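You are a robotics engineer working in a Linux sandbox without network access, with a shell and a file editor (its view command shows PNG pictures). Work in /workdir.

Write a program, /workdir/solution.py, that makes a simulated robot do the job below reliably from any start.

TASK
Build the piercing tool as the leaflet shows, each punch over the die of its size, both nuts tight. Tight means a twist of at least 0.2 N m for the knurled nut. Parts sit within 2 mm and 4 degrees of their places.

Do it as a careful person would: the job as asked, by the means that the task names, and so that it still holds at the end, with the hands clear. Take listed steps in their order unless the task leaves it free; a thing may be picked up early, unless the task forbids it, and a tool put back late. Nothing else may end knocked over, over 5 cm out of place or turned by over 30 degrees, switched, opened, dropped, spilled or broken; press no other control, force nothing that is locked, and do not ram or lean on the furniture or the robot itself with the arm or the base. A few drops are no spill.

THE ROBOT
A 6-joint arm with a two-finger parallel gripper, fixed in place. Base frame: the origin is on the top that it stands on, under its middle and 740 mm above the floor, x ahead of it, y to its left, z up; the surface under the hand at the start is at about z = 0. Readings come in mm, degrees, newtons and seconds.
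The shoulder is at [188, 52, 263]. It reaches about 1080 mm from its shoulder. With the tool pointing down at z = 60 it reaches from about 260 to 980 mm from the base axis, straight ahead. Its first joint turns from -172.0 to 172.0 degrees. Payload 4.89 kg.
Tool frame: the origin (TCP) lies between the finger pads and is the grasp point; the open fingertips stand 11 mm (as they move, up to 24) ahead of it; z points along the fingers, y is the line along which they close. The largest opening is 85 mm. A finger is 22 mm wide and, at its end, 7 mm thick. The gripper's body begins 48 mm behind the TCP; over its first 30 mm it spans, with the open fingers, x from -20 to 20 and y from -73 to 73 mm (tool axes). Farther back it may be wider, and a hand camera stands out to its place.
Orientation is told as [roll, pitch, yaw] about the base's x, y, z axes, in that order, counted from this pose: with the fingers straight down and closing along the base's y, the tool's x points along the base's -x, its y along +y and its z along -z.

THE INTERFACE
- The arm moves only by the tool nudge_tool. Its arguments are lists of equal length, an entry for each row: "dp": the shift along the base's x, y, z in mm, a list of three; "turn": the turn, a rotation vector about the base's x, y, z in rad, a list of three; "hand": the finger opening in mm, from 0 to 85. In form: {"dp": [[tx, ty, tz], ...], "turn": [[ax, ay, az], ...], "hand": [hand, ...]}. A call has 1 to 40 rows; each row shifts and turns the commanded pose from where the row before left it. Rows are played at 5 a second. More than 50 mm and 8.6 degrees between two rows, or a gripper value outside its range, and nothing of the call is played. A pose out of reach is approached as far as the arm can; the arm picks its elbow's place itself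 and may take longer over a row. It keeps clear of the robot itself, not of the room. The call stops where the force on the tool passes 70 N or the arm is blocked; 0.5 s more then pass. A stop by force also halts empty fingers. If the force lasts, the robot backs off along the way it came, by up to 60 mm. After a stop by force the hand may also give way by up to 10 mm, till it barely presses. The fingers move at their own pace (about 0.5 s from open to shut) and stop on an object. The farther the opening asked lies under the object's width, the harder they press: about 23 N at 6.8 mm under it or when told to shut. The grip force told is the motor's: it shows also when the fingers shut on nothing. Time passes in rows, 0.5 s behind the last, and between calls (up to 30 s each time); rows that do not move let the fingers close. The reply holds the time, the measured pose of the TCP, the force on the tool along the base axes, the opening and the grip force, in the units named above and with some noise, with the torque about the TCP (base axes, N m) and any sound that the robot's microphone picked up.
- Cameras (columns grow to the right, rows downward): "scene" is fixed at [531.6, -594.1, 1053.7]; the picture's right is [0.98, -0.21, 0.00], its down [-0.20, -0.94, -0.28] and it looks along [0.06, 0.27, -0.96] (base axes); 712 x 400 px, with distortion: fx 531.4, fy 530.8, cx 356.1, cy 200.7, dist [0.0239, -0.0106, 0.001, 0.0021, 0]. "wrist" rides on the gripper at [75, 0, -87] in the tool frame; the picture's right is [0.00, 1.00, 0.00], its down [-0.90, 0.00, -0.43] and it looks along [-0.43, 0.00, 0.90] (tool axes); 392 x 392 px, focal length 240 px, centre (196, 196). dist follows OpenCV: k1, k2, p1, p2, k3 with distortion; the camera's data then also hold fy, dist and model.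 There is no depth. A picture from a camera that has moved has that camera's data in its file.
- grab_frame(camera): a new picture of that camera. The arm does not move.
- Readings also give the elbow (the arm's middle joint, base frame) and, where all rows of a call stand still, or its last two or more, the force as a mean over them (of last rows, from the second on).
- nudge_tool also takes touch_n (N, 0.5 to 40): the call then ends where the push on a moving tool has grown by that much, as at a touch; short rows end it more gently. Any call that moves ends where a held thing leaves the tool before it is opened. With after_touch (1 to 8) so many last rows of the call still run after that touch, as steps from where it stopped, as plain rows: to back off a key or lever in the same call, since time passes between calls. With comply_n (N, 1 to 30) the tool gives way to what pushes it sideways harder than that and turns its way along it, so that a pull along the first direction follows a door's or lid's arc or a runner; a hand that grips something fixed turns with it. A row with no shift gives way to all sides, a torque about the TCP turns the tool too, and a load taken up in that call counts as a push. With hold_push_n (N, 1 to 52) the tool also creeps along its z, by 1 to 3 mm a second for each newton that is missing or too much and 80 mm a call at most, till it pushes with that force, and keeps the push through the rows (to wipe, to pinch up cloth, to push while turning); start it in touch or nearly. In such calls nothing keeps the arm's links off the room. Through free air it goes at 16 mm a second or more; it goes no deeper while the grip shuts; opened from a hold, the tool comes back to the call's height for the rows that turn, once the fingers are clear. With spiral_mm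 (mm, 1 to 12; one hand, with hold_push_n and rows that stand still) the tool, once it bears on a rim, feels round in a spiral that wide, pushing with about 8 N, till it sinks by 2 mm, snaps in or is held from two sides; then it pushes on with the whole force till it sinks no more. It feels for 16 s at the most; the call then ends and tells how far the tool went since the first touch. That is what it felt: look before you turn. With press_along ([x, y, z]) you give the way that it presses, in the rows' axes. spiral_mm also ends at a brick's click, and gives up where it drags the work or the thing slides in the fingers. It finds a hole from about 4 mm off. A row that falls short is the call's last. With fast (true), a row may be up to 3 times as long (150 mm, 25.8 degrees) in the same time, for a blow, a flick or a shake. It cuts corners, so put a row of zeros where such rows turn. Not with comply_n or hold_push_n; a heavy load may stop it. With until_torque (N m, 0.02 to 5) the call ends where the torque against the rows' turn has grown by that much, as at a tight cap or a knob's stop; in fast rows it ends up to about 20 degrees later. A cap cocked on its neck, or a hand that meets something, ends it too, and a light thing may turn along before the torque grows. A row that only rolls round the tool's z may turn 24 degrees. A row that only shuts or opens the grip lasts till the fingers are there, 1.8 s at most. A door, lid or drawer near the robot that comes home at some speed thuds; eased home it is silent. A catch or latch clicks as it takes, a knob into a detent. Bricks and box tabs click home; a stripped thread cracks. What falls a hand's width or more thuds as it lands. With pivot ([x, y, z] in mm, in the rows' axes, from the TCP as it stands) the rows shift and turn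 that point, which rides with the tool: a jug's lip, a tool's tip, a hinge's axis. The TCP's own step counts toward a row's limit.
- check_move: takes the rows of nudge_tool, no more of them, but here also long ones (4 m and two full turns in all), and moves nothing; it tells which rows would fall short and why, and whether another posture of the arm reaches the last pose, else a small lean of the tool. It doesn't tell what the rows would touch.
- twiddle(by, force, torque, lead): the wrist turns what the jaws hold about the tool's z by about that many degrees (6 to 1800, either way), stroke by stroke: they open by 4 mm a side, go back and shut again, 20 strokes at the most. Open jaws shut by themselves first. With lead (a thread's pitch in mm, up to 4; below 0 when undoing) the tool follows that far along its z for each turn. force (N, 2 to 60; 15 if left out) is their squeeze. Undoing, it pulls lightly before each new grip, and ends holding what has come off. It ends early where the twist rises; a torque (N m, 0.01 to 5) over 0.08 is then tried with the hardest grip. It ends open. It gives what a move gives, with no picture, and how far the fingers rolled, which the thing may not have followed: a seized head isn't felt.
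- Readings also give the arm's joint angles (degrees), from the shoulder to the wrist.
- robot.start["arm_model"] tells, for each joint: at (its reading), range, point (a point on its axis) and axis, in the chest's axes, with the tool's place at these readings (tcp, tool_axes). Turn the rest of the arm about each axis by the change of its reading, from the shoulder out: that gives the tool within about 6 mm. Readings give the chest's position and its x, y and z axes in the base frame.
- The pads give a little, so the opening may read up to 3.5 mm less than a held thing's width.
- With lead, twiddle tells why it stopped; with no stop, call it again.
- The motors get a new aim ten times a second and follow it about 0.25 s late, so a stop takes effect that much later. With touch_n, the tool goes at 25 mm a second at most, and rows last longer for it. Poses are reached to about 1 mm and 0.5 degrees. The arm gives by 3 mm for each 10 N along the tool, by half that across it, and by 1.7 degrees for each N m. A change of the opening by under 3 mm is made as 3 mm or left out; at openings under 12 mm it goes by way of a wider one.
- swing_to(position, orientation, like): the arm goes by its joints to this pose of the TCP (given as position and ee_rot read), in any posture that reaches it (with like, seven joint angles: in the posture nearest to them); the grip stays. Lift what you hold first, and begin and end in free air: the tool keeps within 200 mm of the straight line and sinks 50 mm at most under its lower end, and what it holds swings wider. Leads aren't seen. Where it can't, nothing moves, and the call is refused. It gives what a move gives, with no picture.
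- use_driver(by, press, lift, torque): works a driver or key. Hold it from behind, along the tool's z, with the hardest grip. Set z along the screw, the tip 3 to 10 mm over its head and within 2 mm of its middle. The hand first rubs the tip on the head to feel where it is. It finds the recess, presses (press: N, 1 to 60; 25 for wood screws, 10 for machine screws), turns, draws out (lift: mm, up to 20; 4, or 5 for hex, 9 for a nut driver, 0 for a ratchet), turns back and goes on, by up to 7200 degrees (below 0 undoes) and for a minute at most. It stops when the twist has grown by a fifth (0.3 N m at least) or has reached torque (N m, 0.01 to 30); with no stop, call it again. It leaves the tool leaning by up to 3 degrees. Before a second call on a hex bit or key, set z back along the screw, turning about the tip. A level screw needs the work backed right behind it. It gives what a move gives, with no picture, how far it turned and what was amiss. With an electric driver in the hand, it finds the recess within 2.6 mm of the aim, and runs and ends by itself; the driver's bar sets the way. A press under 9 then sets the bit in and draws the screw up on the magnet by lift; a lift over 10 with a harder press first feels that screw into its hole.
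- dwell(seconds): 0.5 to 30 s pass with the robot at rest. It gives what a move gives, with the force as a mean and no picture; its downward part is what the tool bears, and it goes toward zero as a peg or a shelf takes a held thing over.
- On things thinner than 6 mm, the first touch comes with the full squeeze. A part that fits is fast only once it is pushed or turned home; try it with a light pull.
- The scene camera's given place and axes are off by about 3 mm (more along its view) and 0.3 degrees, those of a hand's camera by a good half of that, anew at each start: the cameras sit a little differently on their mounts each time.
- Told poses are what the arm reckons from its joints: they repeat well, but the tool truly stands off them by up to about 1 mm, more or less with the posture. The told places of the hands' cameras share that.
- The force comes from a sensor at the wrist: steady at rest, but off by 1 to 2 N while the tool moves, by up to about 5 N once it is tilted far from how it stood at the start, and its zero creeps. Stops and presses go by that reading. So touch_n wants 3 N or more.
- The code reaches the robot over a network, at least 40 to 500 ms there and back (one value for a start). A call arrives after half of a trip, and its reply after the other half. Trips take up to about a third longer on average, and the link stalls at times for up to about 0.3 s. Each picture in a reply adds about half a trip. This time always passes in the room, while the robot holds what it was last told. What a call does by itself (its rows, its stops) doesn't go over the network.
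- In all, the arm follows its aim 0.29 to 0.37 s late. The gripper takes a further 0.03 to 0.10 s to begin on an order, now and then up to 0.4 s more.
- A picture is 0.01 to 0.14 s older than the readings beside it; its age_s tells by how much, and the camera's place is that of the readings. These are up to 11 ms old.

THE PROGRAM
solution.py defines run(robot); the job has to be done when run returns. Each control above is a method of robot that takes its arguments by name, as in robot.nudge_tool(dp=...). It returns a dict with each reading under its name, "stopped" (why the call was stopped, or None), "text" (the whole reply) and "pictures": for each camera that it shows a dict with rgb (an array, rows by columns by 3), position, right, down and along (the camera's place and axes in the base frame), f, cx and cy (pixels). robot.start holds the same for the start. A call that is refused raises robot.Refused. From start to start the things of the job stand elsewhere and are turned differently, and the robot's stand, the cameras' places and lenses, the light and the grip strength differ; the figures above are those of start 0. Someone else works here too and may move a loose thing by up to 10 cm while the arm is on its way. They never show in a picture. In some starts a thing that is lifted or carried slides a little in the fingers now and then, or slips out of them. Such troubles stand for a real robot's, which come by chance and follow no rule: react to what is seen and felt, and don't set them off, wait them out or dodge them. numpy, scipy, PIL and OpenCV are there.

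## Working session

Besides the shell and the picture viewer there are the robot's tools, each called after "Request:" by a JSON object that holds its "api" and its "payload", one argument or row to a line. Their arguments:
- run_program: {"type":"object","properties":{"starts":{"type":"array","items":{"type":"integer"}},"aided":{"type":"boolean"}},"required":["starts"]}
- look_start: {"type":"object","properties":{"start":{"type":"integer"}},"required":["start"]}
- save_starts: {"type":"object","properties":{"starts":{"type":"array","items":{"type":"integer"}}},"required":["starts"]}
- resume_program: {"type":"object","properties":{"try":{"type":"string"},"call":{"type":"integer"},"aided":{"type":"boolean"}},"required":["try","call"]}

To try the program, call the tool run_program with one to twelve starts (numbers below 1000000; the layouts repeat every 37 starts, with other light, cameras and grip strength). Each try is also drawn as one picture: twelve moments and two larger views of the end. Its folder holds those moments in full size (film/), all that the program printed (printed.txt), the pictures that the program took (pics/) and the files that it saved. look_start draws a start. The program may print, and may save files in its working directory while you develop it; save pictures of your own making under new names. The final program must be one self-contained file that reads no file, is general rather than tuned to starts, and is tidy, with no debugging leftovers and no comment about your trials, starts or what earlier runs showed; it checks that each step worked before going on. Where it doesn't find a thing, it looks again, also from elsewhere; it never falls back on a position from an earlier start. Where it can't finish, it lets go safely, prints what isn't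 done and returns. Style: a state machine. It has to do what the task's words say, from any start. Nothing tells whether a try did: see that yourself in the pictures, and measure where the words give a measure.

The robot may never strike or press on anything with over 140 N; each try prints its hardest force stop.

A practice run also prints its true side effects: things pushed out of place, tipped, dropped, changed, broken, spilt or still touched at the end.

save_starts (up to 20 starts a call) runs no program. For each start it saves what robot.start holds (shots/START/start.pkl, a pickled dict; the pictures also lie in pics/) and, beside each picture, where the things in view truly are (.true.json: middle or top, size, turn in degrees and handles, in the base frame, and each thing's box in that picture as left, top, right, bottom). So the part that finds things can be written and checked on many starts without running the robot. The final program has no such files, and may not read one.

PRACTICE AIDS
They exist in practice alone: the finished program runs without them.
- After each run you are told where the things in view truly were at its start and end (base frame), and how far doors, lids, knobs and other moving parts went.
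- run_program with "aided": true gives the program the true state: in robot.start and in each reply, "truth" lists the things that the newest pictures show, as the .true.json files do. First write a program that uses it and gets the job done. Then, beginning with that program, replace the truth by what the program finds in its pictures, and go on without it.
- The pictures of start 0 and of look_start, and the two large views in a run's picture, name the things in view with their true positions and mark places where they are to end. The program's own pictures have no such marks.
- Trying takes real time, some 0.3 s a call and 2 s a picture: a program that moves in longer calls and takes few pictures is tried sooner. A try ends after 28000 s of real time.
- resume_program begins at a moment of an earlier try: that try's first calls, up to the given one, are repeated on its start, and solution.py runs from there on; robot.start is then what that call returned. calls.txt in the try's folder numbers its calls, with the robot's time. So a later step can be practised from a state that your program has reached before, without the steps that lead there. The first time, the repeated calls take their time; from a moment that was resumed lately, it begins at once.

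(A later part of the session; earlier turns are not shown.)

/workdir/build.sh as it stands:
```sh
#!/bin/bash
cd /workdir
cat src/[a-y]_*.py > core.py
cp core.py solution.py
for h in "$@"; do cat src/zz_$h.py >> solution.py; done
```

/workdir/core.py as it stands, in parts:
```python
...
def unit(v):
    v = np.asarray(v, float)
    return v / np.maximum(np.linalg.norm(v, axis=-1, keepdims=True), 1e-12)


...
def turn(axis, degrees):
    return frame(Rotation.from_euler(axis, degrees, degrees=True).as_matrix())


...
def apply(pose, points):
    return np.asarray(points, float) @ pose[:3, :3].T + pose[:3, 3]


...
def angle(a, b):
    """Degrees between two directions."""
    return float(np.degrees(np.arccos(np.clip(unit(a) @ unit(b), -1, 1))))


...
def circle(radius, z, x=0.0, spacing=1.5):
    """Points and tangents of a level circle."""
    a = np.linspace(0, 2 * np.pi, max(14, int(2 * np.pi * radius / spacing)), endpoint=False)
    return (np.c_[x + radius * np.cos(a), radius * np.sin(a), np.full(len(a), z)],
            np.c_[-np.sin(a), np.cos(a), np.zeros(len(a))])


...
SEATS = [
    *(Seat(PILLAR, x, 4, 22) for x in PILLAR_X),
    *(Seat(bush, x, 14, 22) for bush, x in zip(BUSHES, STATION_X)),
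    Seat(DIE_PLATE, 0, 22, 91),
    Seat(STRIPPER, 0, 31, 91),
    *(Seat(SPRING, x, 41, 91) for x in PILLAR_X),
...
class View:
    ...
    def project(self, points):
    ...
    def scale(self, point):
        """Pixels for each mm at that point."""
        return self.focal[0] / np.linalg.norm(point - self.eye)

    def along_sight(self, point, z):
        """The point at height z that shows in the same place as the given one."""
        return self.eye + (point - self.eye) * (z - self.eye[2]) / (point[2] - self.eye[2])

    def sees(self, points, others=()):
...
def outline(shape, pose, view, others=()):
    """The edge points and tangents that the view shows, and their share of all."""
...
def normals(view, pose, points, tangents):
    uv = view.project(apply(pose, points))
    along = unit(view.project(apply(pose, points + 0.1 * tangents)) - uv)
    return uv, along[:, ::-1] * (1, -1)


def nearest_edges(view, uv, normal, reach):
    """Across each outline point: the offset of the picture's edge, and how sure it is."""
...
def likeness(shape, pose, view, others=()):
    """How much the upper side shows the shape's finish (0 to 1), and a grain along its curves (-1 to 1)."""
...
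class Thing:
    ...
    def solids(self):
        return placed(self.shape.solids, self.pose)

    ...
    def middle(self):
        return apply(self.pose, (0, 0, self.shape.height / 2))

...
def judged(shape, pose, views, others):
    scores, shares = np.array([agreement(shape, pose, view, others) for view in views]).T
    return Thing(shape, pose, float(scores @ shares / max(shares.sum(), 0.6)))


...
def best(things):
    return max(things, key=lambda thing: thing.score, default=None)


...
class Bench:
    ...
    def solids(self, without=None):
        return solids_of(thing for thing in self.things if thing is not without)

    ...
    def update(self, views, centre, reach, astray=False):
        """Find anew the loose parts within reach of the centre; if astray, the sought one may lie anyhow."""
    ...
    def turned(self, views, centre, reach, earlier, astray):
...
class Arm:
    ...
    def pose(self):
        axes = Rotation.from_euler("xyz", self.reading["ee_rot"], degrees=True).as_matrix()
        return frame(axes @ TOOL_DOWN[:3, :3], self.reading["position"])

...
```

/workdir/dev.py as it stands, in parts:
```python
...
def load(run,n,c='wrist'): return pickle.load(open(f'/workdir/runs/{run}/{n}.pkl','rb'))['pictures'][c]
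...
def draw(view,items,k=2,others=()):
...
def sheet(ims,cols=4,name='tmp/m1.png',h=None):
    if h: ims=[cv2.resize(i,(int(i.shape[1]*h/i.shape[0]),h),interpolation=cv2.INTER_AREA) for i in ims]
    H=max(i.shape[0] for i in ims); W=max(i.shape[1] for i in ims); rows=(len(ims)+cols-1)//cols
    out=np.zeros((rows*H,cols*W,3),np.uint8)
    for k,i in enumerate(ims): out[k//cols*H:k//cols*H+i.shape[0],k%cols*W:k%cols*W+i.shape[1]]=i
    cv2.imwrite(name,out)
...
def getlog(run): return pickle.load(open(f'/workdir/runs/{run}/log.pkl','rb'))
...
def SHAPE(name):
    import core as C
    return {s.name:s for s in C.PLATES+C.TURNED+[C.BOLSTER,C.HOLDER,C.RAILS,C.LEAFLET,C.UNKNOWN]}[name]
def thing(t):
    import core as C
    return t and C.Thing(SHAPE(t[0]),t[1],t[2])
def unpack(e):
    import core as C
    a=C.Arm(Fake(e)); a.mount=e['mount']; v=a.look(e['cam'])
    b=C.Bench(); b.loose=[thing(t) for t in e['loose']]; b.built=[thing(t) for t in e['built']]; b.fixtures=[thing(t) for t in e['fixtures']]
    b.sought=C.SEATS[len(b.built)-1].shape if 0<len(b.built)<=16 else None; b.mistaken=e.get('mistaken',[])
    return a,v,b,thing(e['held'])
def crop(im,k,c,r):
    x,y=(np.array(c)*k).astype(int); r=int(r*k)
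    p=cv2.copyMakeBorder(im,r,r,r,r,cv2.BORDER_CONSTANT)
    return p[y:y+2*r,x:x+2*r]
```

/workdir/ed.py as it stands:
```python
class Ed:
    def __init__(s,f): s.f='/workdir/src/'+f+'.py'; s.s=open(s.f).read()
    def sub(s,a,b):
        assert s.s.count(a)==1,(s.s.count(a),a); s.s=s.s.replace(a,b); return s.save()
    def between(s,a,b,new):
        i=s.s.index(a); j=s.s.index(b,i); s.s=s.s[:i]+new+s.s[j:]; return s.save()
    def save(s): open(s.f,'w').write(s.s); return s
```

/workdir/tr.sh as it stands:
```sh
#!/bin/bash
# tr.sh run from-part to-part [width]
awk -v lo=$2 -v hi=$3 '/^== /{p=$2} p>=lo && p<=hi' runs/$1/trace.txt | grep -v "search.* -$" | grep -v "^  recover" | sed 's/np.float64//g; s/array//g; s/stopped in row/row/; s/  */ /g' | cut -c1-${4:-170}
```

```bash
cd /workdir && ./tr.sh 029_start22 1 5 | grep -v "#[0-9]* nudge\|insert #\|check #" ; ./tr.sh 029_start30 7 7; ./tr.sh 029_start30 11 11
```

```text
== 1 guide pillar #68 t=68.0
 sight #70-71 [ 750.2 -189.7 4. ] 0.61 err [ 0.2 0.3 -0.5] tilt 0.0/0 lean 0 cost 0.0
 DROP guide pillar row 9/10 at [-72.2 -0.2 85.1]
 !! aim #74-77 t=93.9: the held thing left the tool (test) 
 search #87-90 [(([ 795.1, -189.8, 47.5]), (0.63), 'err [ 0.1 0.2 -0.5] tilt 0.0/0'), (([ 463.6, -279.7, 65.4]), (0.39), 'err [-7.4 0.3 7.4] tilt 0.0/10')]
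 !! sight #92-93 t=110.0: the guide pillar is not as it was 
 sight #97-98 [ 456.6 -277.9 0. ] 0.41 err [-14.4 2.1 -14.5] tilt 0.0/10 lean 0 cost 0.0
 aim #102-105 held 0.11 d [ 0.2 0. -0.1] 0.2 err [-14.2 3.6 -14.3] tilt 0.1/10 | [bolster 0.82 [ 549.7 -279.7 -0.1]]
 aim #105-108 held 0.35 d [19.8 -0. -4.7] 17.9 err [ -8.4 2.2 -11.4] tilt 17.9/10 | [bolster 0.86 [ 549.8 -279.6 -0.1]]
 aim #108-111 held 0.30 d [ 0.2 -0. -0. ] 0.1 err [-11.3 3.2 -8.5] tilt 0.2/8 | [bolster 0.73 [ 550. -279.7 -0.1]]
 aim #124-124 
 stage #124-133 
 sight #135-136 [ 795.2 -189.3 4. ] 0.61 err [ 0.2 0.7 -0.5] tilt 0.0/0 lean 0 cost 0.0
 aim #139-142 held 0.62 d [-0.1 -0. -0.3] 0.1 err [ 0.8 0.2 -0.3] tilt 0.1/0 | [bolster 0.85 [ 549.7 -279.7 -0.1]]
== 2 guide pillar #149 t=197.4
 !! sight #151-152 t=200.0: the guide pillar is not as it was 
 search #154-157 [(([ 575.2, -447.1, 8. ]), (0.4), 'err [-0.8 0.9 -0. ] tilt 90.0/90')]
 sight #159-160 [ 535.8 -430.6 8. ] 0.45 err [ 0.2 1.2 -0. ] tilt 90.0/90 lean 45 cost 9.4
 aim #163-166 held 0.62 d [0.1 0.1 0.6] 0.2 err [-0.3 0.4 -0.6] tilt 0.1/180 | [bolster 0.75 [ 550.4 -279.5 -0.1]]
== 3 small die bush #173 t=235.4
 sight #175-176 [ 775.6 -461.6 -0. ] 0.54 lean 0 cost 2.4
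 aim #179-182 held 0.43 d [0.1 0. 0.2] 0.2 | [bolster 0.70 [ 550. -279.7 -0. ]]
== 4 medium die bush #189 t=260.1
 sight #191-192 [ 526.1 -153.2 0. ] 0.56 err [ 0.1 0.8 -0.5] tilt 0.0/0 lean 0 cost 2.8
 DROP medium die bush row 5/13 at [-9.3 65. 74.6]
 !! aim #195-198 t=275.2: the held thing left the tool (test) 
 search #214-217 [(([ 484.3, -157.3, 8.5]), (0.58), 'err [ 0.3 -0.3 -0.5] tilt 0.0/180')]
 sight #219-220 [ 483.6 -157. 0. ] 0.58 err [-0.4 0. -0.5] tilt 0.0/180 lean 0 cost 2.9
 aim #223-226 held 0.50 d [ 0.1 -0. 0.3] 0.2 err [-0.3 0.6 0.3] tilt 0.3/180 | [bolster 0.75 [ 550. -279.5 -0. ]]
== 5 large die bush #233 t=323.2
 check would fall short: row 15 (row 15: the arm would meet the robot's body; short by 4.0 mm and 1.0 degrees; no clear posture reaches the last po
 search #269-273 [(([ 299.6, -147.5, 10. ]), (0.37), 'err [-136.4 330.5 1. ] tilt 90.0/0')]
 !! sight #275-276 t=385.9: the large die bush is not as it was 
 !! search #296-299 t=423.3: the large die bush is not to be seen [bush 0.00 [ 573.9 -279.6 13.9]]
 check would fall short: row 23, 24 (row 23: the arm would meet the robot's body; short by 5.0 mm and 5.0 degrees; no clear posture reaches the las
 check would fall short: row 28, 29, 30 (row 28: the arm would meet the robot's body; short by 4.0 mm and 4.0 degrees; no clear posture reaches the
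 check would fall short: row 23, 24, 25, 26, 27, 28, 29, 30, 31, 32, 33, 34, 35, 36, 37, 38, 39 (row 23: the arm would meet the robot's body; short
 !! search #362-365 t=543.2: the large die bush is not to be seen [bush 0.00 [ 573.9 -279.6 13.9]]
 SKIP large die bush
== 7 stripper plate #237 t=401.8
 sight #239-240 [ 446.8 -829. 10.2] 0.74 err [0.8 1. 0.2] tilt 0.3/0 lean 0 cost 2.4
 #245 nudge [] pos [390.9, -548.6, 135.2] F [0.4, -1.1, -0.1] o 49.6 g 0.1 | ['heard: thud']
 DROP stripper plate row 7/8 at [ -0.1 -60.7 116.1]
 !! aim #243-246 t=420.6: the held thing left the tool (test) 
 search #250-253 [(([ 400.4, -580.7, 5.4]), (0.9), 'err [0.4 0.3 0.4] tilt 0.2/0')]
 !! approach #253-253 t=428.8: the stripper plate is out of reach 
 search #255-258 [(([ 399.9, -581. , 5. ]), (0.88), 'err [-0.1 0. -0. ] tilt 2.5/0')]
 !! drag #258-258 t=436.7: there is no clear way for the hand 
 search #260-263 [(([ 400.2, -579.7, 6.4]), (0.82), 'err [0.2 1.3 1.4] tilt 0.9/0')]
 !! approach #263-263 t=446.1: the stripper plate is out of reach 
 search #265-268 [(([ 400.1, -580.2, 5.7]), (0.83), 'err [0.1 0.8 0.7] tilt 0.4/0')]
 !! drag #268-268 t=455.9: there is no clear way for the hand 
 search #270-273 [(([ 399.9, -580.7, 5.2]), (0.95), 'err [-0.1 0.3 0.2] tilt 0.2/0')]
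 !! approach #273-273 t=465.7: the stripper plate is out of reach 
 search #275-278 [(([ 401. , -579.4, 6.4]), (0.84), 'err [1. 1.6 1.4] tilt 0.2/0')]
 #281 nudge [6] pos [401.3, -579.6, 42.8] F [0.1, 0.1, 0.6] o 24.3 g 0.1 | 
 #282 nudge [4] pos [401.5, -579.0, 33.7] F [0.0, -0.7, 0.9] o 24.3 g 0.1 | row 9: touch 
 #283 nudge [8] pos [430.1, -571.6, 33.7] F [-4.1, -3.7, 8.5] o 25.3 g 2.5 | 
 drag #278-285 
 search #285-288 [(([ 410.6, -578.1, 5.5]), (0.94), 'err [0.6 0.9 0.5] tilt 0.7/0')]
 !! approach #288-288 t=501.0: the stripper plate is out of reach 
 search #290-293 [(([ 410.8, -578.2, 5.3]), (0.88), 'err [0.8 0.8 0.3] tilt 1.1/0')]
 #296 nudge [6] pos [410.7, -578.1, 41.5] F [0.3, 0.2, -0.6] o 24.0 g 0.0 | 
 #297 nudge [4] pos [410.8, -578.5, 33.8] F [-0.1, 0.2, 0.9] o 24.0 g 0.0 | row 9: touch 
 #298 nudge [8] pos [431.5, -558.8, 33.6] F [-2.0, -3.4, 7.4] o 25.0 g 1.3 | 
 drag #293-300 
 search #300-303 [(([ 418.9, -567.1, 5.7]), (0.94), 'err [-0.1 0.9 0.7] tilt 0.6/0')]
 sight #305-306 [ 419.3 -566.5 0.1] 0.81 err [0.3 1.5 0.1] tilt 0.7/0 lean 1 cost 3.8
 aim #309-312 held 0.73 d [ 0.3 -0.1 -0.1] 0.2 err [ 0.2 1.2 -0.2] tilt 0.2/1 | [bolster 0.43 [ 330.6 -548.9 0.4]]
 #315 nudge [7] pos [330.9, -548.5, 55.6] F [-0.2, -0.3, -5.2] o 46.1 g 26.8 | row 25: touch 
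 insert #312-315 short 0.1
 check #318-319 [plate 0.84 [ 330.5 -548.9 31.4]] [bolster 0.84 [ 330.5 -548.6 0.4]] err [0.5 1.1 0.4] tilt 0.1/0
== 11 small punch #407 t=723.5
 sight #409-410 [ 240.1 -213.9 4. ] 0.62 err [ 0.1 1.1 -0.5] tilt 0.0/0 lean 0 cost 5.2
 #415 nudge [] pos [321.5, -458.3, 215.3] F [-0.5, -0.2, 0.3] o 15.7 g 0.0 | ['heard: thud']
 DROP small punch row 8/15 at [ 90.4 8. 171.7]
 !! aim #413-416 t=740.8: the held thing left the tool (test) 
 search #420-423 [(([ 360.9, -550.4, 46.2]), (0.38), 'err [ -18.1 -222.4 41.2] tilt 86.0/86')]
 !! approach #423-423 t=749.4: the small punch is out of reach 
 search #428-431 [(([ 378.6, -327.5, 4.9]), (0.39), 'err [-0.4 0.5 -0.1] tilt 86.0/86')]
 !! approach #431-431 t=762.2: the small punch is out of reach 
 check would fall short: row 10 (row 10: the arm would meet the robot's body; short by 29.0 mm and 5.0 degrees; no clear posture reaches the last p
 check would fall short: row 10, 11 (row 10: the arm would meet the robot's body; short by 31.0 mm and 7.0 degrees; no clear posture reaches the la
 check would fall short: row 10 (row 10: the arm would meet the robot's body; short by 6.0 mm and 1.0 degrees; no clear posture reaches the last po
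 check would fall short: row 11, 12, 13 (row 11: the arm would meet the robot's body; short by 31.0 mm and 8.0 degrees; no clear posture reaches th
 check would fall short: row 11, 12, 13, 14 (row 11: the arm would meet the robot's body; short by 16.0 mm and 5.0 degrees; no clear posture reache
 check would fall short: row 10, 11, 12 (row 10: the arm would meet the robot's body; short by 7.0 mm and 2.0 degrees; no clear posture reaches the
 check would fall short: row 10, 11 (row 10: the arm would meet the robot's body; short by 15.0 mm and 3.0 degrees; no clear posture reaches the la
 check would fall short: row 10 (row 10: the arm would meet the robot's body; short by 15.0 mm and 3.0 degrees; no clear posture reaches the last p
 search #486-489 [(([ 454.2, -773.3, 4.9]), (0.37), 'err [ 75.2 -445.3 -0.1] tilt 86.0/86')]
 !! sight #491-492 t=866.5: the small punch is not as it was 
 !! search #494-497 t=874.5: the small punch is not to be seen [punch 0.00 [ 330.9 -572.9 36.2]]
 search #502-505 [(([ 378.4, -327.5, 4.9]), (0.47), 'err [-0.6 0.5 -0.1] tilt 86.0/86')]
 #508 nudge [6] pos [379.2, -334.3, 26.3] F [-0.3, 0.2, 0.6] o 67.2 g 0.1 | 
 #509 nudge [4] pos [379.2, -334.7, 20.9] F [0.4, -0.1, 0.4] o 67.2 g 0.0 | 
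 #511 nudge [10] pos [379.6, -364.5, 21.1] F [0.2, 0.6, 0.3] o 53.1 g 26.6 | 
 drag #505-513 
 search #513-516 [(([ 377.8, -357. , 4.9]), (0.37), 'err [-0.2 -0. -0.1] tilt 86.0/86')]
 !! sight #518-519 t=927.3: the small punch is not as it was 
 SKIP small punch
```

```bash
cd /workdir && cat > t_miss.py <<'EOF'
# t_miss.py run x y z name : all pictures that show that spot, with the best hypothesis there
from dev import *; import core as C, sys
np.set_printoptions(precision=1,suppress=True,linewidth=200)
run=sys.argv[1]; c=np.array(list(map(float,sys.argv[2:5]))); sh=SHAPE(sys.argv[5]); lo,hi=map(int,sys.argv[6:8]) if len(sys.argv)>6 else (0,9999)
ims=[]
for e in getlog(run):
    if e['cam']!='wrist' or not lo<=e['n']<=hi: continue
    a,v,b,h=unpack(e); uv=v.project(c)
    if not v.sees(c[None])[0] or v.scale(c)<0.55: continue
    b.sought=sh; b.loose=[x for x in b.loose if np.linalg.norm(x.middle-c)>20]
    res=[x for x in b.turned([v],c,40,[],True) if x.shape is sh and np.linalg.norm(x.middle-c)<12]
    w=C.best(res); raw=w and C.judged(sh,w.pose,[v],b.solids()).score
    print(e['n'],e['tag'],'px/mm %.2f'%v.scale(c),uv,w and f"{w.score:.2f} raw {raw:.2f} tilt {C.angle(w.pose[:3,2],C.UP):.0f} like {np.round(C.likeness(sh,w.pose,v),2).tolist()}")
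    ims.append(cv2.resize(crop(draw(v,[(sh,w.pose)] if w else [],4),4,uv,(sh.height/2+30)*v.scale(c)),(260,260),interpolation=cv2.INTER_AREA))
    if len(ims)>=12: break
sheet(ims,6)
EOF
./py t_miss.py 029_start22 436 -478 9 "large die bush"
```

```text
20 calibrate px/mm 0.66 [195.2 307.9] 0.51 raw 0.51 tilt 0 like [1.0, 0.33]
35 survey px/mm 0.81 [233.6 115.1] 0.65 raw 0.65 tilt 0 like [1.0, 0.69]
50 survey px/mm 0.68 [248.  274.3] 0.59 raw 0.59 tilt 0 like [1.0, 0.37]
82 check px/mm 0.70 [377.3 143.3] 0.54 raw 0.54 tilt 0 like [1.0, 0.36]
90 search px/mm 0.71 [384.  111.3] 0.50 raw 0.50 tilt 0 like [1.0, 0.32]
127 stage px/mm 0.86 [258.  191.8] 0.58 raw 0.58 tilt 0 like [1.0, 0.37]
157 search px/mm 0.82 [270.2 188.9] 0.58 raw 0.58 tilt 0 like [1.0, 0.35]
166 aim px/mm 0.58 [285.3 197. ] None
173 check px/mm 0.57 [283.2 183.5] None
236 search px/mm 0.67 [387.2 189.7] 0.31 raw 0.31 tilt 0 like [1.0, 0.34]
239 search px/mm 0.62 [382.7 259.6] None
245 search px/mm 0.71 [382.8 103.1] 0.36 raw 0.36 tilt 0 like [1.0, 0.26]
```

View /workdir/tmp/m1.png

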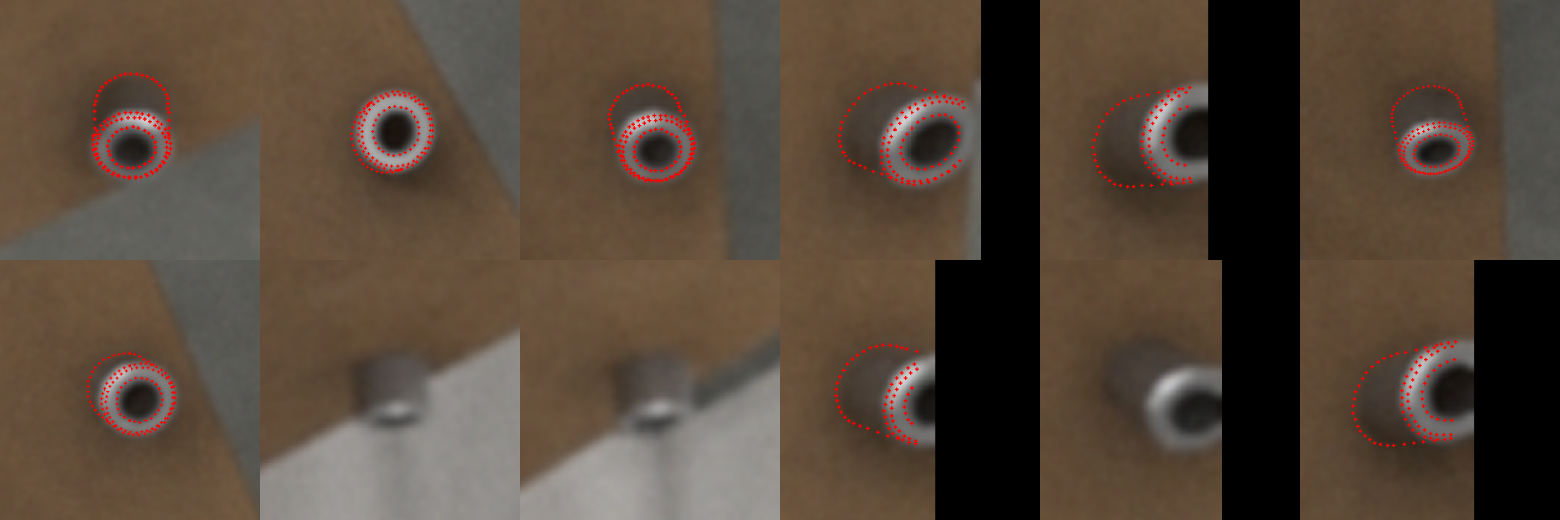

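```bash
cd /workdir && cat > tmp/d2.py <<'EOF'
from dev import *; import core as C
np.set_printoptions(precision=0,suppress=True,linewidth=200)
c=np.array([436,-478,9.]); last=None
L=getlog('029_start22')
for e in L:
    if e['n']>370: break
    s=[(t[0],round(t[2],2),C.angle(t[1][:3,2],C.UP)//1) for t in e['loose']+e['fixtures'] if np.linalg.norm(thing(t).middle-c)<45]
    if s!=last: print(e['n'],e['tag'],s); last=s
for e in L:
    if e['tag']=='search' and 233<e['n']<370:
        a,v,b,h=unpack(e)
        if v.sees(c[None])[0]:
            print(e['n'],v.project(c),round(v.scale(c),2),[(x.shape.name,round(x.score,2),int(C.angle(x.pose[:3,2],C.UP))) for x in b.turned([v],c,40,[],True) if x.score>0.3])
EOF
./py tmp/d2.py | sed 's/np.float64//g' | cut -c1-250
```

```text
2 find_bolster []
71 sight [('large die bush', (0.57), 0.0)]
160 sight [('large punch', (0.59), 0.0)]
263 search [('large punch', (0.68), 0.0)]
332 search [('large punch', (0.64), 0.0)]
236 [387. 190.] 0.67 [('large die bush', (0.31), 0), ('large punch', (0.32), 0), ('large die bush', (0.31), 0)]
239 [383. 260.] 0.62 []
245 [383. 103.] 0.71 [('large die bush', (0.36), 0), ('large die bush', (0.36), 0)]
248 [327. 192.] 0.76 [('large die bush', (0.37), 0), ('medium punch', (0.33), 0), ('large punch', (0.46), 0), ('large die bush', (0.37), 0)]
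257 [252. 284.] 0.71 []
260 [240. 124.] 0.87 [('large die bush', (0.62), 0), ('medium punch', (0.33), 0), ('large punch', (0.66), 0), ('large die bush', (0.62), 0)]
314 [262. 282.] 0.71 []
317 [ 88. 222.] 0.75 []
329 [197.  89.] 0.87 []
350 [ 25. 154.] 0.72 [('large die bush', (0.66), 0), ('large punch', (0.53), 0), ('large die bush', (0.66), 0), ('large die bush', (0.43), 89), ('large die bush', (0.39), 90)]
```

```bash
cd /workdir && nproc && cat > t_reg.py <<'EOF'
# perception regression over logged sight/search pictures; writes tmp/reg_<tag>.pkl
from dev import *; import core as C, sys, multiprocessing as mp
cv2.setNumThreads(1)
def one(run):
    out=[]; L=getlog(run); known={}
    for e in L:
        if e['tag'] not in('sight','search') or not e['truth'] or len(e['built'])>16: continue
        a,v,b,h=unpack(e); sh=b.sought; b.mistaken=[]
        c=thing(e['part']).middle if e['tag']=='sight' else v.along_sight(v.eye+v.camera[:3,:3]@C.apply(C.turn('x',14),(0,0,1)),10)
        if e['tag']=='search' and e['n']%9>2: continue
        old=list(b.loose); reach=60 if e['tag']=='sight' else 140
        seen=[]; acc=b.accept
        def spy(things,views): seen.extend(things); acc(things,views)
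        b.accept=spy; b.update([v],c,reach,True)
        new=[x for x in b.loose if x not in old]
        def mid(x): return C.apply(x.pose,(0,0,(C.STUD_TOP if x.shape is C.PUNCH_PLATE else x.shape.height)/2))
        def match(x): return [t for t in e['truth'] if t['name']==x.shape.name and np.linalg.norm(mid(x)-t['centre'])<6]
        for x in new:
            near=[t['name'] for t in e['truth'] if np.hypot(*(mid(x)-t['centre'])[:2])<20]
            out.append(dict(run=run,n=e['n'],tag=e['tag'],kind='ok' if match(x) else 'wrong' if near else 'ghost',name=x.shape.name,sought=x.shape is sh,score=x.score,tilt=C.angle(x.pose[:3,2],C.UP),z=x.middle[2],near=near))
        for t in e['truth']:
            p=np.array(t['centre'],float)
            if t['name']==sh.name and np.hypot(*(p-c)[:2])<reach-15 and v.sees(p[None])[0] and not any(np.linalg.norm(p-mid(x))<6 for x in b.loose+b.built):
                cs=[x.score for x in seen if x.shape is sh and np.linalg.norm(mid(x)-p)<6]
                out.append(dict(run=run,n=e['n'],tag=e['tag'],kind='miss',name=sh.name,sought=True,score=max(cs,default=0),tilt=t['tilt'],z=p[2],near=[]))
    return out
if __name__=='__main__':
    runs=sorted(os.path.basename(d) for p in sys.argv[2:] for d in glob.glob(f'runs/{p}*') if os.path.exists(d+'/log.pkl'))
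    with mp.Pool() as p: R=sum(p.map(one,runs,1),[])
    pickle.dump(R,open(f'tmp/reg_{sys.argv[1]}.pkl','wb'))
    import collections; print(sorted(collections.Counter((r['tag'],r['kind'],r['sought']) for r in R).items()))
EOF
./build.sh dev; time OMP_NUM_THREADS=1 OPENBLAS_NUM_THREADS=1 ./py t_reg.py a 029
```

```text
2
[(('search', 'ghost', True), 1), (('search', 'miss', True), 14), (('search', 'ok', False), 116), (('search', 'ok', True), 28), (('search', 'wrong', False), 6), (('search', 'wrong', True), 5), (('sight', 'ghost', False), 1), (('sight', 'ghost', True), 1), (('sight', 'miss', True), 11), (('sight', 'ok', False), 42), (('sight', 'ok', True), 240), (('sight', 'wrong', True), 3)]
real	2m38.941s
user	4m58.452s
sys	0m0.563s
```

```bash
cd /workdir && cat > t_reg2.py <<'EOF'
import pickle,sys
R=pickle.load(open(f'/workdir/tmp/reg_{sys.argv[1]}.pkl','rb'))
for r in R:
    if r['kind']!='ok': print(r['run'][:3]+r['run'][9:].rjust(3),r['n'],r['tag'][:3],r['kind'],r['name'].replace(' die',''),'*'*r['sought'],f"{r['score']:.2f} t{r['tilt']:.0f} z{r['z']:.0f}",*[n.replace(' die','') for n in r['near'] if n!=r['name']][:2])
print('lying steel ok',[(r['tag'][:2],r['name'].split()[-1][:2],round(float(r['score']),2)) for r in R if r['kind']=='ok' and r['tilt']>60 and r['tilt']<120 and any(k in r['name'] for k in('bush','punch','pillar'))])
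EOF
./py t_reg2.py a
```

```text
029 19 211 sig miss large bush * 0.32 t146 z26
029 19 225 sig miss large bush * 0.32 t146 z26
029 19 233 sig miss large bush * 0.32 t146 z26
029 21 118 sea wrong small punch  0.69 t0 z26 small bush
029 22 90 sea wrong die plate  0.64 t2 z21
029 22 90 sea wrong medium punch  0.57 t0 z26 medium bush
029 22 90 sea wrong guide pillar * 0.39 t0 z65
029 22 90 sea miss guide pillar * 0.00 t10 z58
029 22 93 sig wrong guide pillar * 0.46 t0 z44
029 22 93 sig miss guide pillar * 0.00 t10 z58
029 22 98 sig wrong guide pillar * 0.41 t0 z44
029 22 98 sig miss guide pillar * 0.00 t10 z58
029 22 276 sig ghost large bush * 0.40 t90 z10
029 22 520 sig miss small punch * 0.31 t86 z5
029 25 108 sea wrong small punch  0.58 t0 z27 small bush
029 25 165 sig miss medium bush * 0.35 t34 z27
029 29 159 sig miss large bush * 0.31 t42 z26
029 29 164 sea miss large bush * 0.00 t42 z26
029 30 423 sea ghost small punch * 0.38 t86 z46
029 30 519 sig miss small punch * 0.34 t86 z5
029 31 227 sea wrong medium bush * 0.60 t0 z30
029 31 227 sea miss medium bush * 0.00 t24 z26
029 33 136 sea wrong small punch  0.58 t0 z27 small bush
029 33 290 sig miss large bush * 0.32 t33 z26
029 33 298 sea wrong large bush * 0.59 t0 z31
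029 33 298 sea miss large bush * 0.00 t33 z26
029 33 301 sig wrong large bush * 0.40 t90 z32
029 33 301 sig miss large bush * 0.33 t33 z26
029 33 306 sea wrong large bush * 0.44 t90 z32
029 33 306 sea miss large bush * 0.42 t33 z26
029 33 361 sea wrong large bush * 0.38 t90 z10 small bush
029  7 153 sea wrong small punch  0.59 t0 z27 small bush
029  7 208 sig ghost medium punch  0.54 t0 z26
029  7 343 sea miss punch plate * 0.00 t0 z60
029  7 352 sea miss punch plate * 0.00 t0 z60
029  7 407 sea miss punch plate * 0.00 t0 z60
029  7 423 sea miss punch plate * 0.00 t0 z60
029  7 478 sea miss punch plate * 0.00 t0 z60
029  7 487 sea miss punch plate * 0.00 t0 z60
029  7 541 sea miss punch plate * 0.00 t0 z60
029  7 551 sea miss punch plate * 0.00 t0 z60
029  7 560 sea miss punch plate * 0.00 t0 z60
lying steel ok [('si', 'bu', 0.37), ('si', 'bu', 0.57), ('si', 'pi', 0.57), ('si', 'pi', 0.53), ('si', 'pu', 0.44), ('si', 'pu', 0.45), ('si', 'pu', 0.44), ('si', 'pu', 0.6), ('si', 'pi', 0.36), ('si', 'pi', 0.45), ('si', 'pu', 0.36), ('si', 'bu', 0.35), ('si', 'bu', 0.37), ('si', 'bu', 0.44), ('se', 'pu', 0.46), ('si', 'bu', 0.68), ('se', 'bu', 0.57), ('si', 'bu', 0.52), ('si', 'bu', 0.42), ('se', 'pi', 0.44), ('se', 'pi', 0.38), ('si', 'pi', 0.41), ('se', 'pi', 0.42), ('si', 'pi', 0.38)]
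```

```bash
cd /workdir && cat > t_ly.py <<'EOF'
from dev import *; import core as C, sys
R=pickle.load(open('tmp/reg_a.pkl','rb')); ims=[]
for r in R:
    if r['kind'] in('ok','miss') and 60<r['tilt']<120 and any(k in r['name'] for k in('bush','punch','pillar')) and r['score']<0.46 and r['tag']=='sight':
        e=[e for e in getlog(r['run']) if e['n']==r['n']][0]; a,v,b,h=unpack(e); sh=b.sought
        c=np.array(min((t for t in e['truth'] if t['name']==sh.name and 60<t['tilt']<120),key=lambda t:np.linalg.norm(thing(e['part']).middle-t['centre']))['centre'],float)
        b.loose=[x for x in b.loose if np.linalg.norm(x.middle-c)>20]
        w=C.best(x for x in b.turned([v],c,40,[thing(e['part'])],True) if x.shape is sh and np.linalg.norm(x.middle-c)<6)
        k=5; im=draw(v,[],k); P,T,_=C.outline(sh,w.pose,v,b.solids()); uv,nr=C.normals(v,w.pose,P,T); off,sure=C.nearest_edges(v,uv,nr,1.5)
        for u,s in zip((uv+0.5)*k-0.5,sure*np.exp(-0.5*(off/0.7)**2)): cv2.circle(im,(int(u[0]),int(u[1])),2,(0,int(255*s),int(255*(1-s))),-1)
        print(r['run'],r['n'],sh.name,round(w.score,2),round(C.judged(sh,w.pose,[v],b.solids()).score,2),np.round(C.likeness(sh,w.pose,v),2))
        ims.append(cv2.resize(crop(im,k,v.project(c),(sh.height/2+12)*v.scale(c)),(380,380),interpolation=cv2.INTER_AREA))
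sheet(ims[:12],4)
EOF
./py t_ly.py
```

```text
029_start18 137 medium die bush 0.37 0.37 [1.  0.5]
029_start21 360 medium punch 0.45 0.45 [0.97 0.83]
029_start21 421 large punch 0.45 0.45 [0.99 0.81]
029_start21 436 large punch 0.44 0.44 [1.   0.82]
029_start22 152 guide pillar 0.33 0.33 [0.99 0.58]
029_start22 160 guide pillar 0.45 0.45 [1.   0.65]
029_start22 520 small punch 0.3 0.3 [0.97 0.79]
029_start22 532 small punch 0.33 0.33 [0.72 0.63]Traceback (most recent call last):
  File "/workdir/t_ly.py", line 6, in <module>
    c=np.array(min((t for t in e['truth'] if t['name']==sh.name and 60<t['tilt']<120),key=lambda t:np.linalg.norm(thing(e['part']).middle-t['centre']))['centre'],float)
               ~~~^^^^^^^^^^^^^^^^^^^^^^^^^^^^^^^^^^^^^^^^^^^^^^^^^^^^^^^^^^^^^^^^^^^^^^^^^^^^^^^^^^^^^^^^^^^^^^^^^^^^^^^^^^^^^^^^^^^^^^^^^^^^^^^^^^^^^
ValueError: min() iterable argument is empty
```

View /workdir/tmp/m1.png

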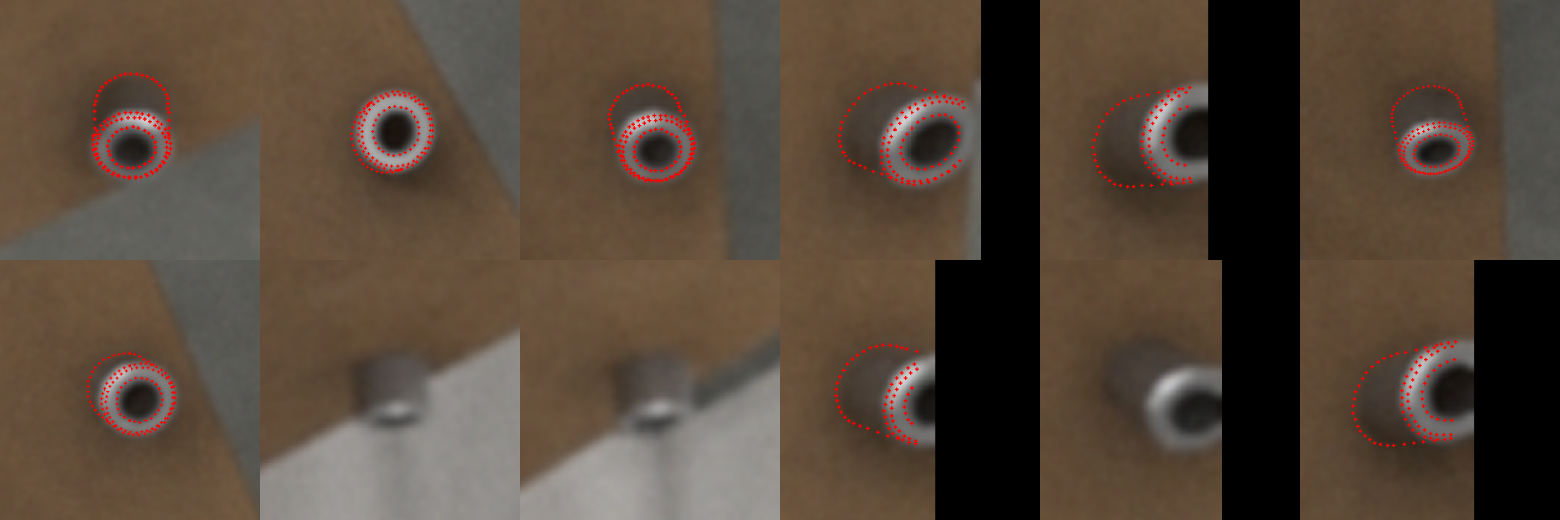

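```bash
cd /workdir && sed -i "s/if t\['name'\]==sh.name and 60<t\['tilt'\]<120)/if t['name']==sh.name)/; s/        k=5; im=draw/        if not w: continue\n        k=5; im=draw/" t_ly.py && ./py t_ly.py | tail -6
```

```text
029_start27 137 medium die bush 0.37 0.37 [1.   0.57]
029_start30 139 small die bush 0.44 0.44 [1.   0.78]
029_start30 519 small punch 0.35 0.35 [0.99 0.92]
029_start31 261 large die bush 0.42 0.42 [1.   0.54]
029_start7 137 guide pillar 0.41 0.41 [0.98 0.64]
029_start7 156 guide pillar 0.38 0.38 [1.   0.66]
```

View /workdir/tmp/m1.png

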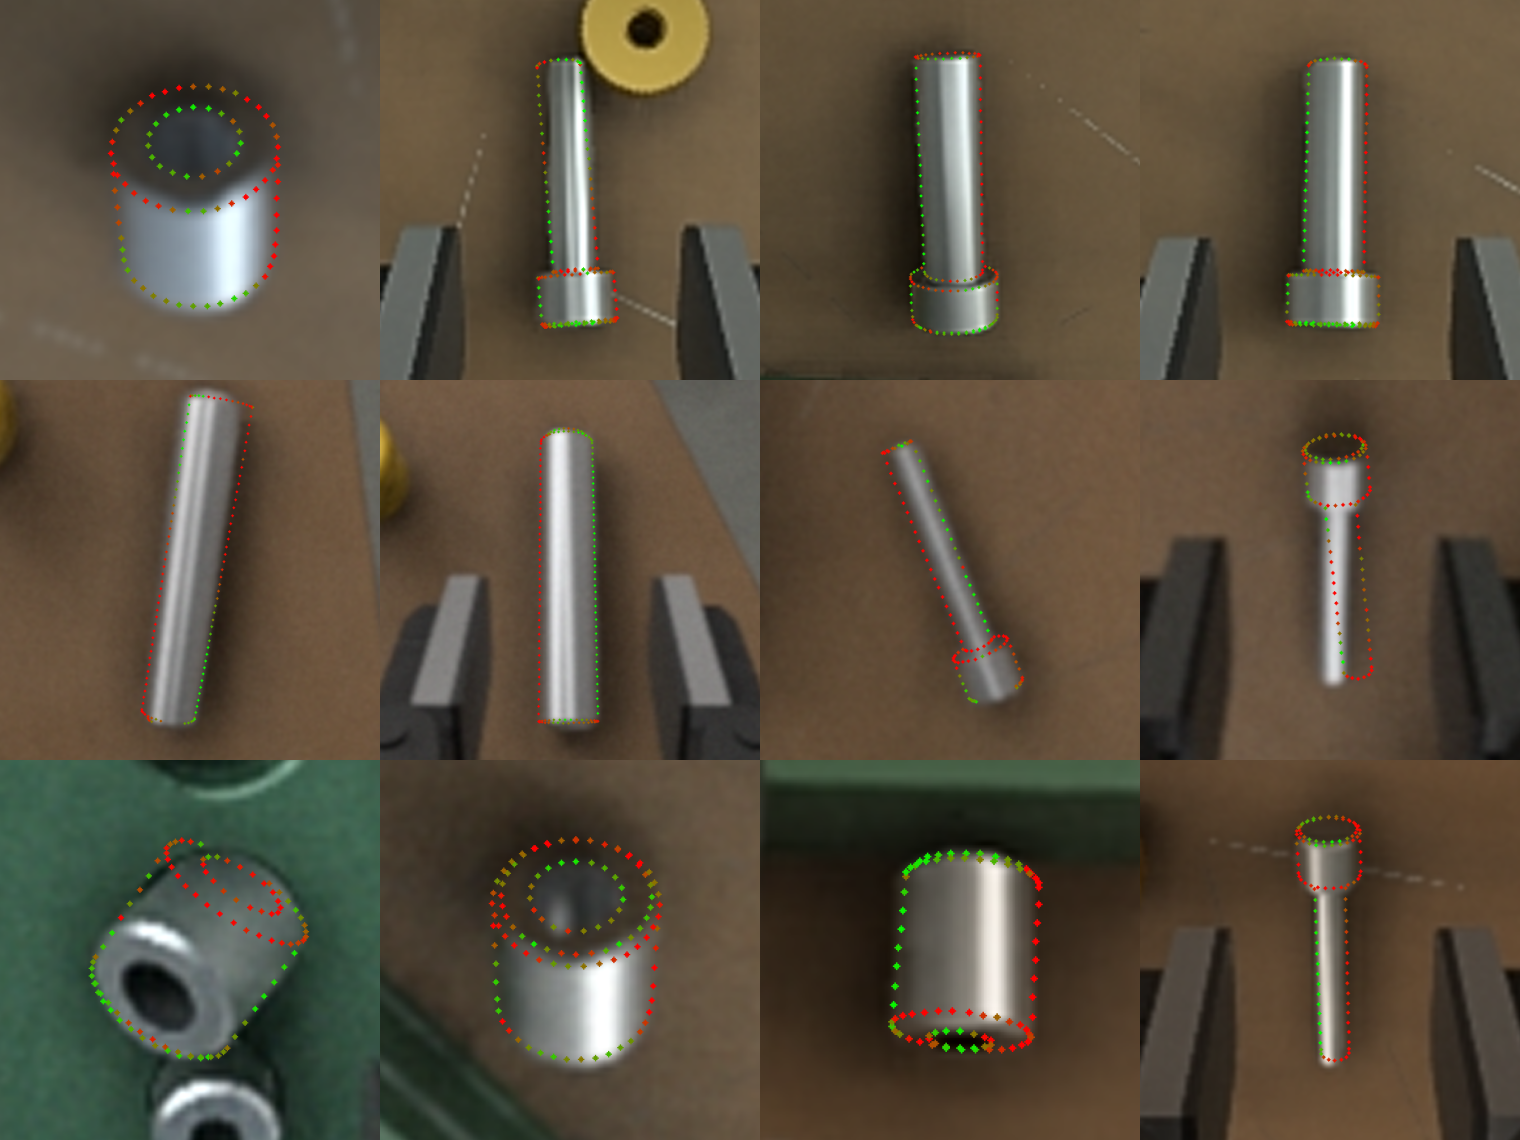

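```bash
cd /workdir && cat > tmp/e2.py <<'EOF'
from ed import Ed
v=Ed('b_vision')
v.sub('''    points, tangents = points[own], tangents[own]
    seen =''','''    points, tangents = points[own], tangents[own]
    if shape.finish == "steel" and abs(pose[2, 2]) < 0.7:
        points[:, :2] -= DARK_FLANK * unit(points[:, :2]) * tangents[:, 2:]
    seen =''')
v.sub('''class View:''','''DARK_FLANK = 0.6    # a steel rod that lies on the bench looks so much thinner on either side


class View:''')
a=Ed('a_head')
a.sub("return [circle((radius + self.bore) / 2, z)]","return [circle((radius + self.bore) / 2 if self.bore else radius / 4, z)]")
EOF
./py tmp/e2.py; ./build.sh dev; cat > t_ly2.py <<'EOF'
from dev import *; import core as C, sys, multiprocessing as mp
cv2.setNumThreads(1)
cases=[]
for run in sorted(os.path.basename(d) for p in ('022','029') for d in glob.glob(f'runs/{p}*')):
    seen={}
    for e in getlog(run):
        if e['tag'] not in('sight','search') or len(e['built'])>16: continue
        sh=C.SEATS[len(e['built'])-1].shape
        for t in e['truth'] or []:
            if t['name']==sh.name and sh.finish=='steel' and isinstance(sh,C.Turned) and 80<t['tilt']<100 and t['centre'][2]<12:
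                a,v,b,h=unpack(e); c=np.array(t['centre'],float); key=(e['tag'],*np.round(c/4))
                if v.sees(c[None])[0] and (np.abs(v.project(c)-196)<160).all() and key not in seen: seen[key]=1; cases.append((run,e,c))
def one(k):
    run,e,c=cases[k]; a,v,b,h=unpack(e); sh=b.sought; b.loose=[x for x in b.loose if np.linalg.norm(x.middle-c)>20]; out=[]
    for d in map(float,sys.argv[1:]):
        C.DARK_FLANK=d
        w=C.best(x for x in b.turned([v],c,40,[],True) if x.shape is sh and np.linalg.norm(x.middle-c)<8)
        out.append((w.score,np.linalg.norm((w.middle-c)[:2])) if w else (0,9))
    return out
with mp.Pool() as p: R=np.array(p.map(one,range(len(cases))))
for tag in('sight','search'):
    m=np.array([c[1]['tag']==tag for c in cases]); print(tag,m.sum())
    print(' mean',R[m,:,0].mean(0).round(2),'p15',np.percentile(R[m,:,0],15,axis=0).round(2),'min',R[m,:,0].min(0).round(2),'err',np.median(R[m,:,1],0).round(2))
EOF
OMP_NUM_THREADS=1 ./py t_ly2.py 0 0.4 0.7 1.0
```

```text
sight 20
 mean [0.43 0.46 0.47 0.48] p15 [0.35 0.37 0.4  0.38] min [0. 0. 0. 0.] err [0.69 0.71 0.69 0.76]
search 25
 mean [0.44 0.47 0.49 0.52] p15 [0.36 0.38 0.41 0.43] min [0.33 0.36 0.36 0.35] err [0.91 0.96 0.83 0.92]
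```

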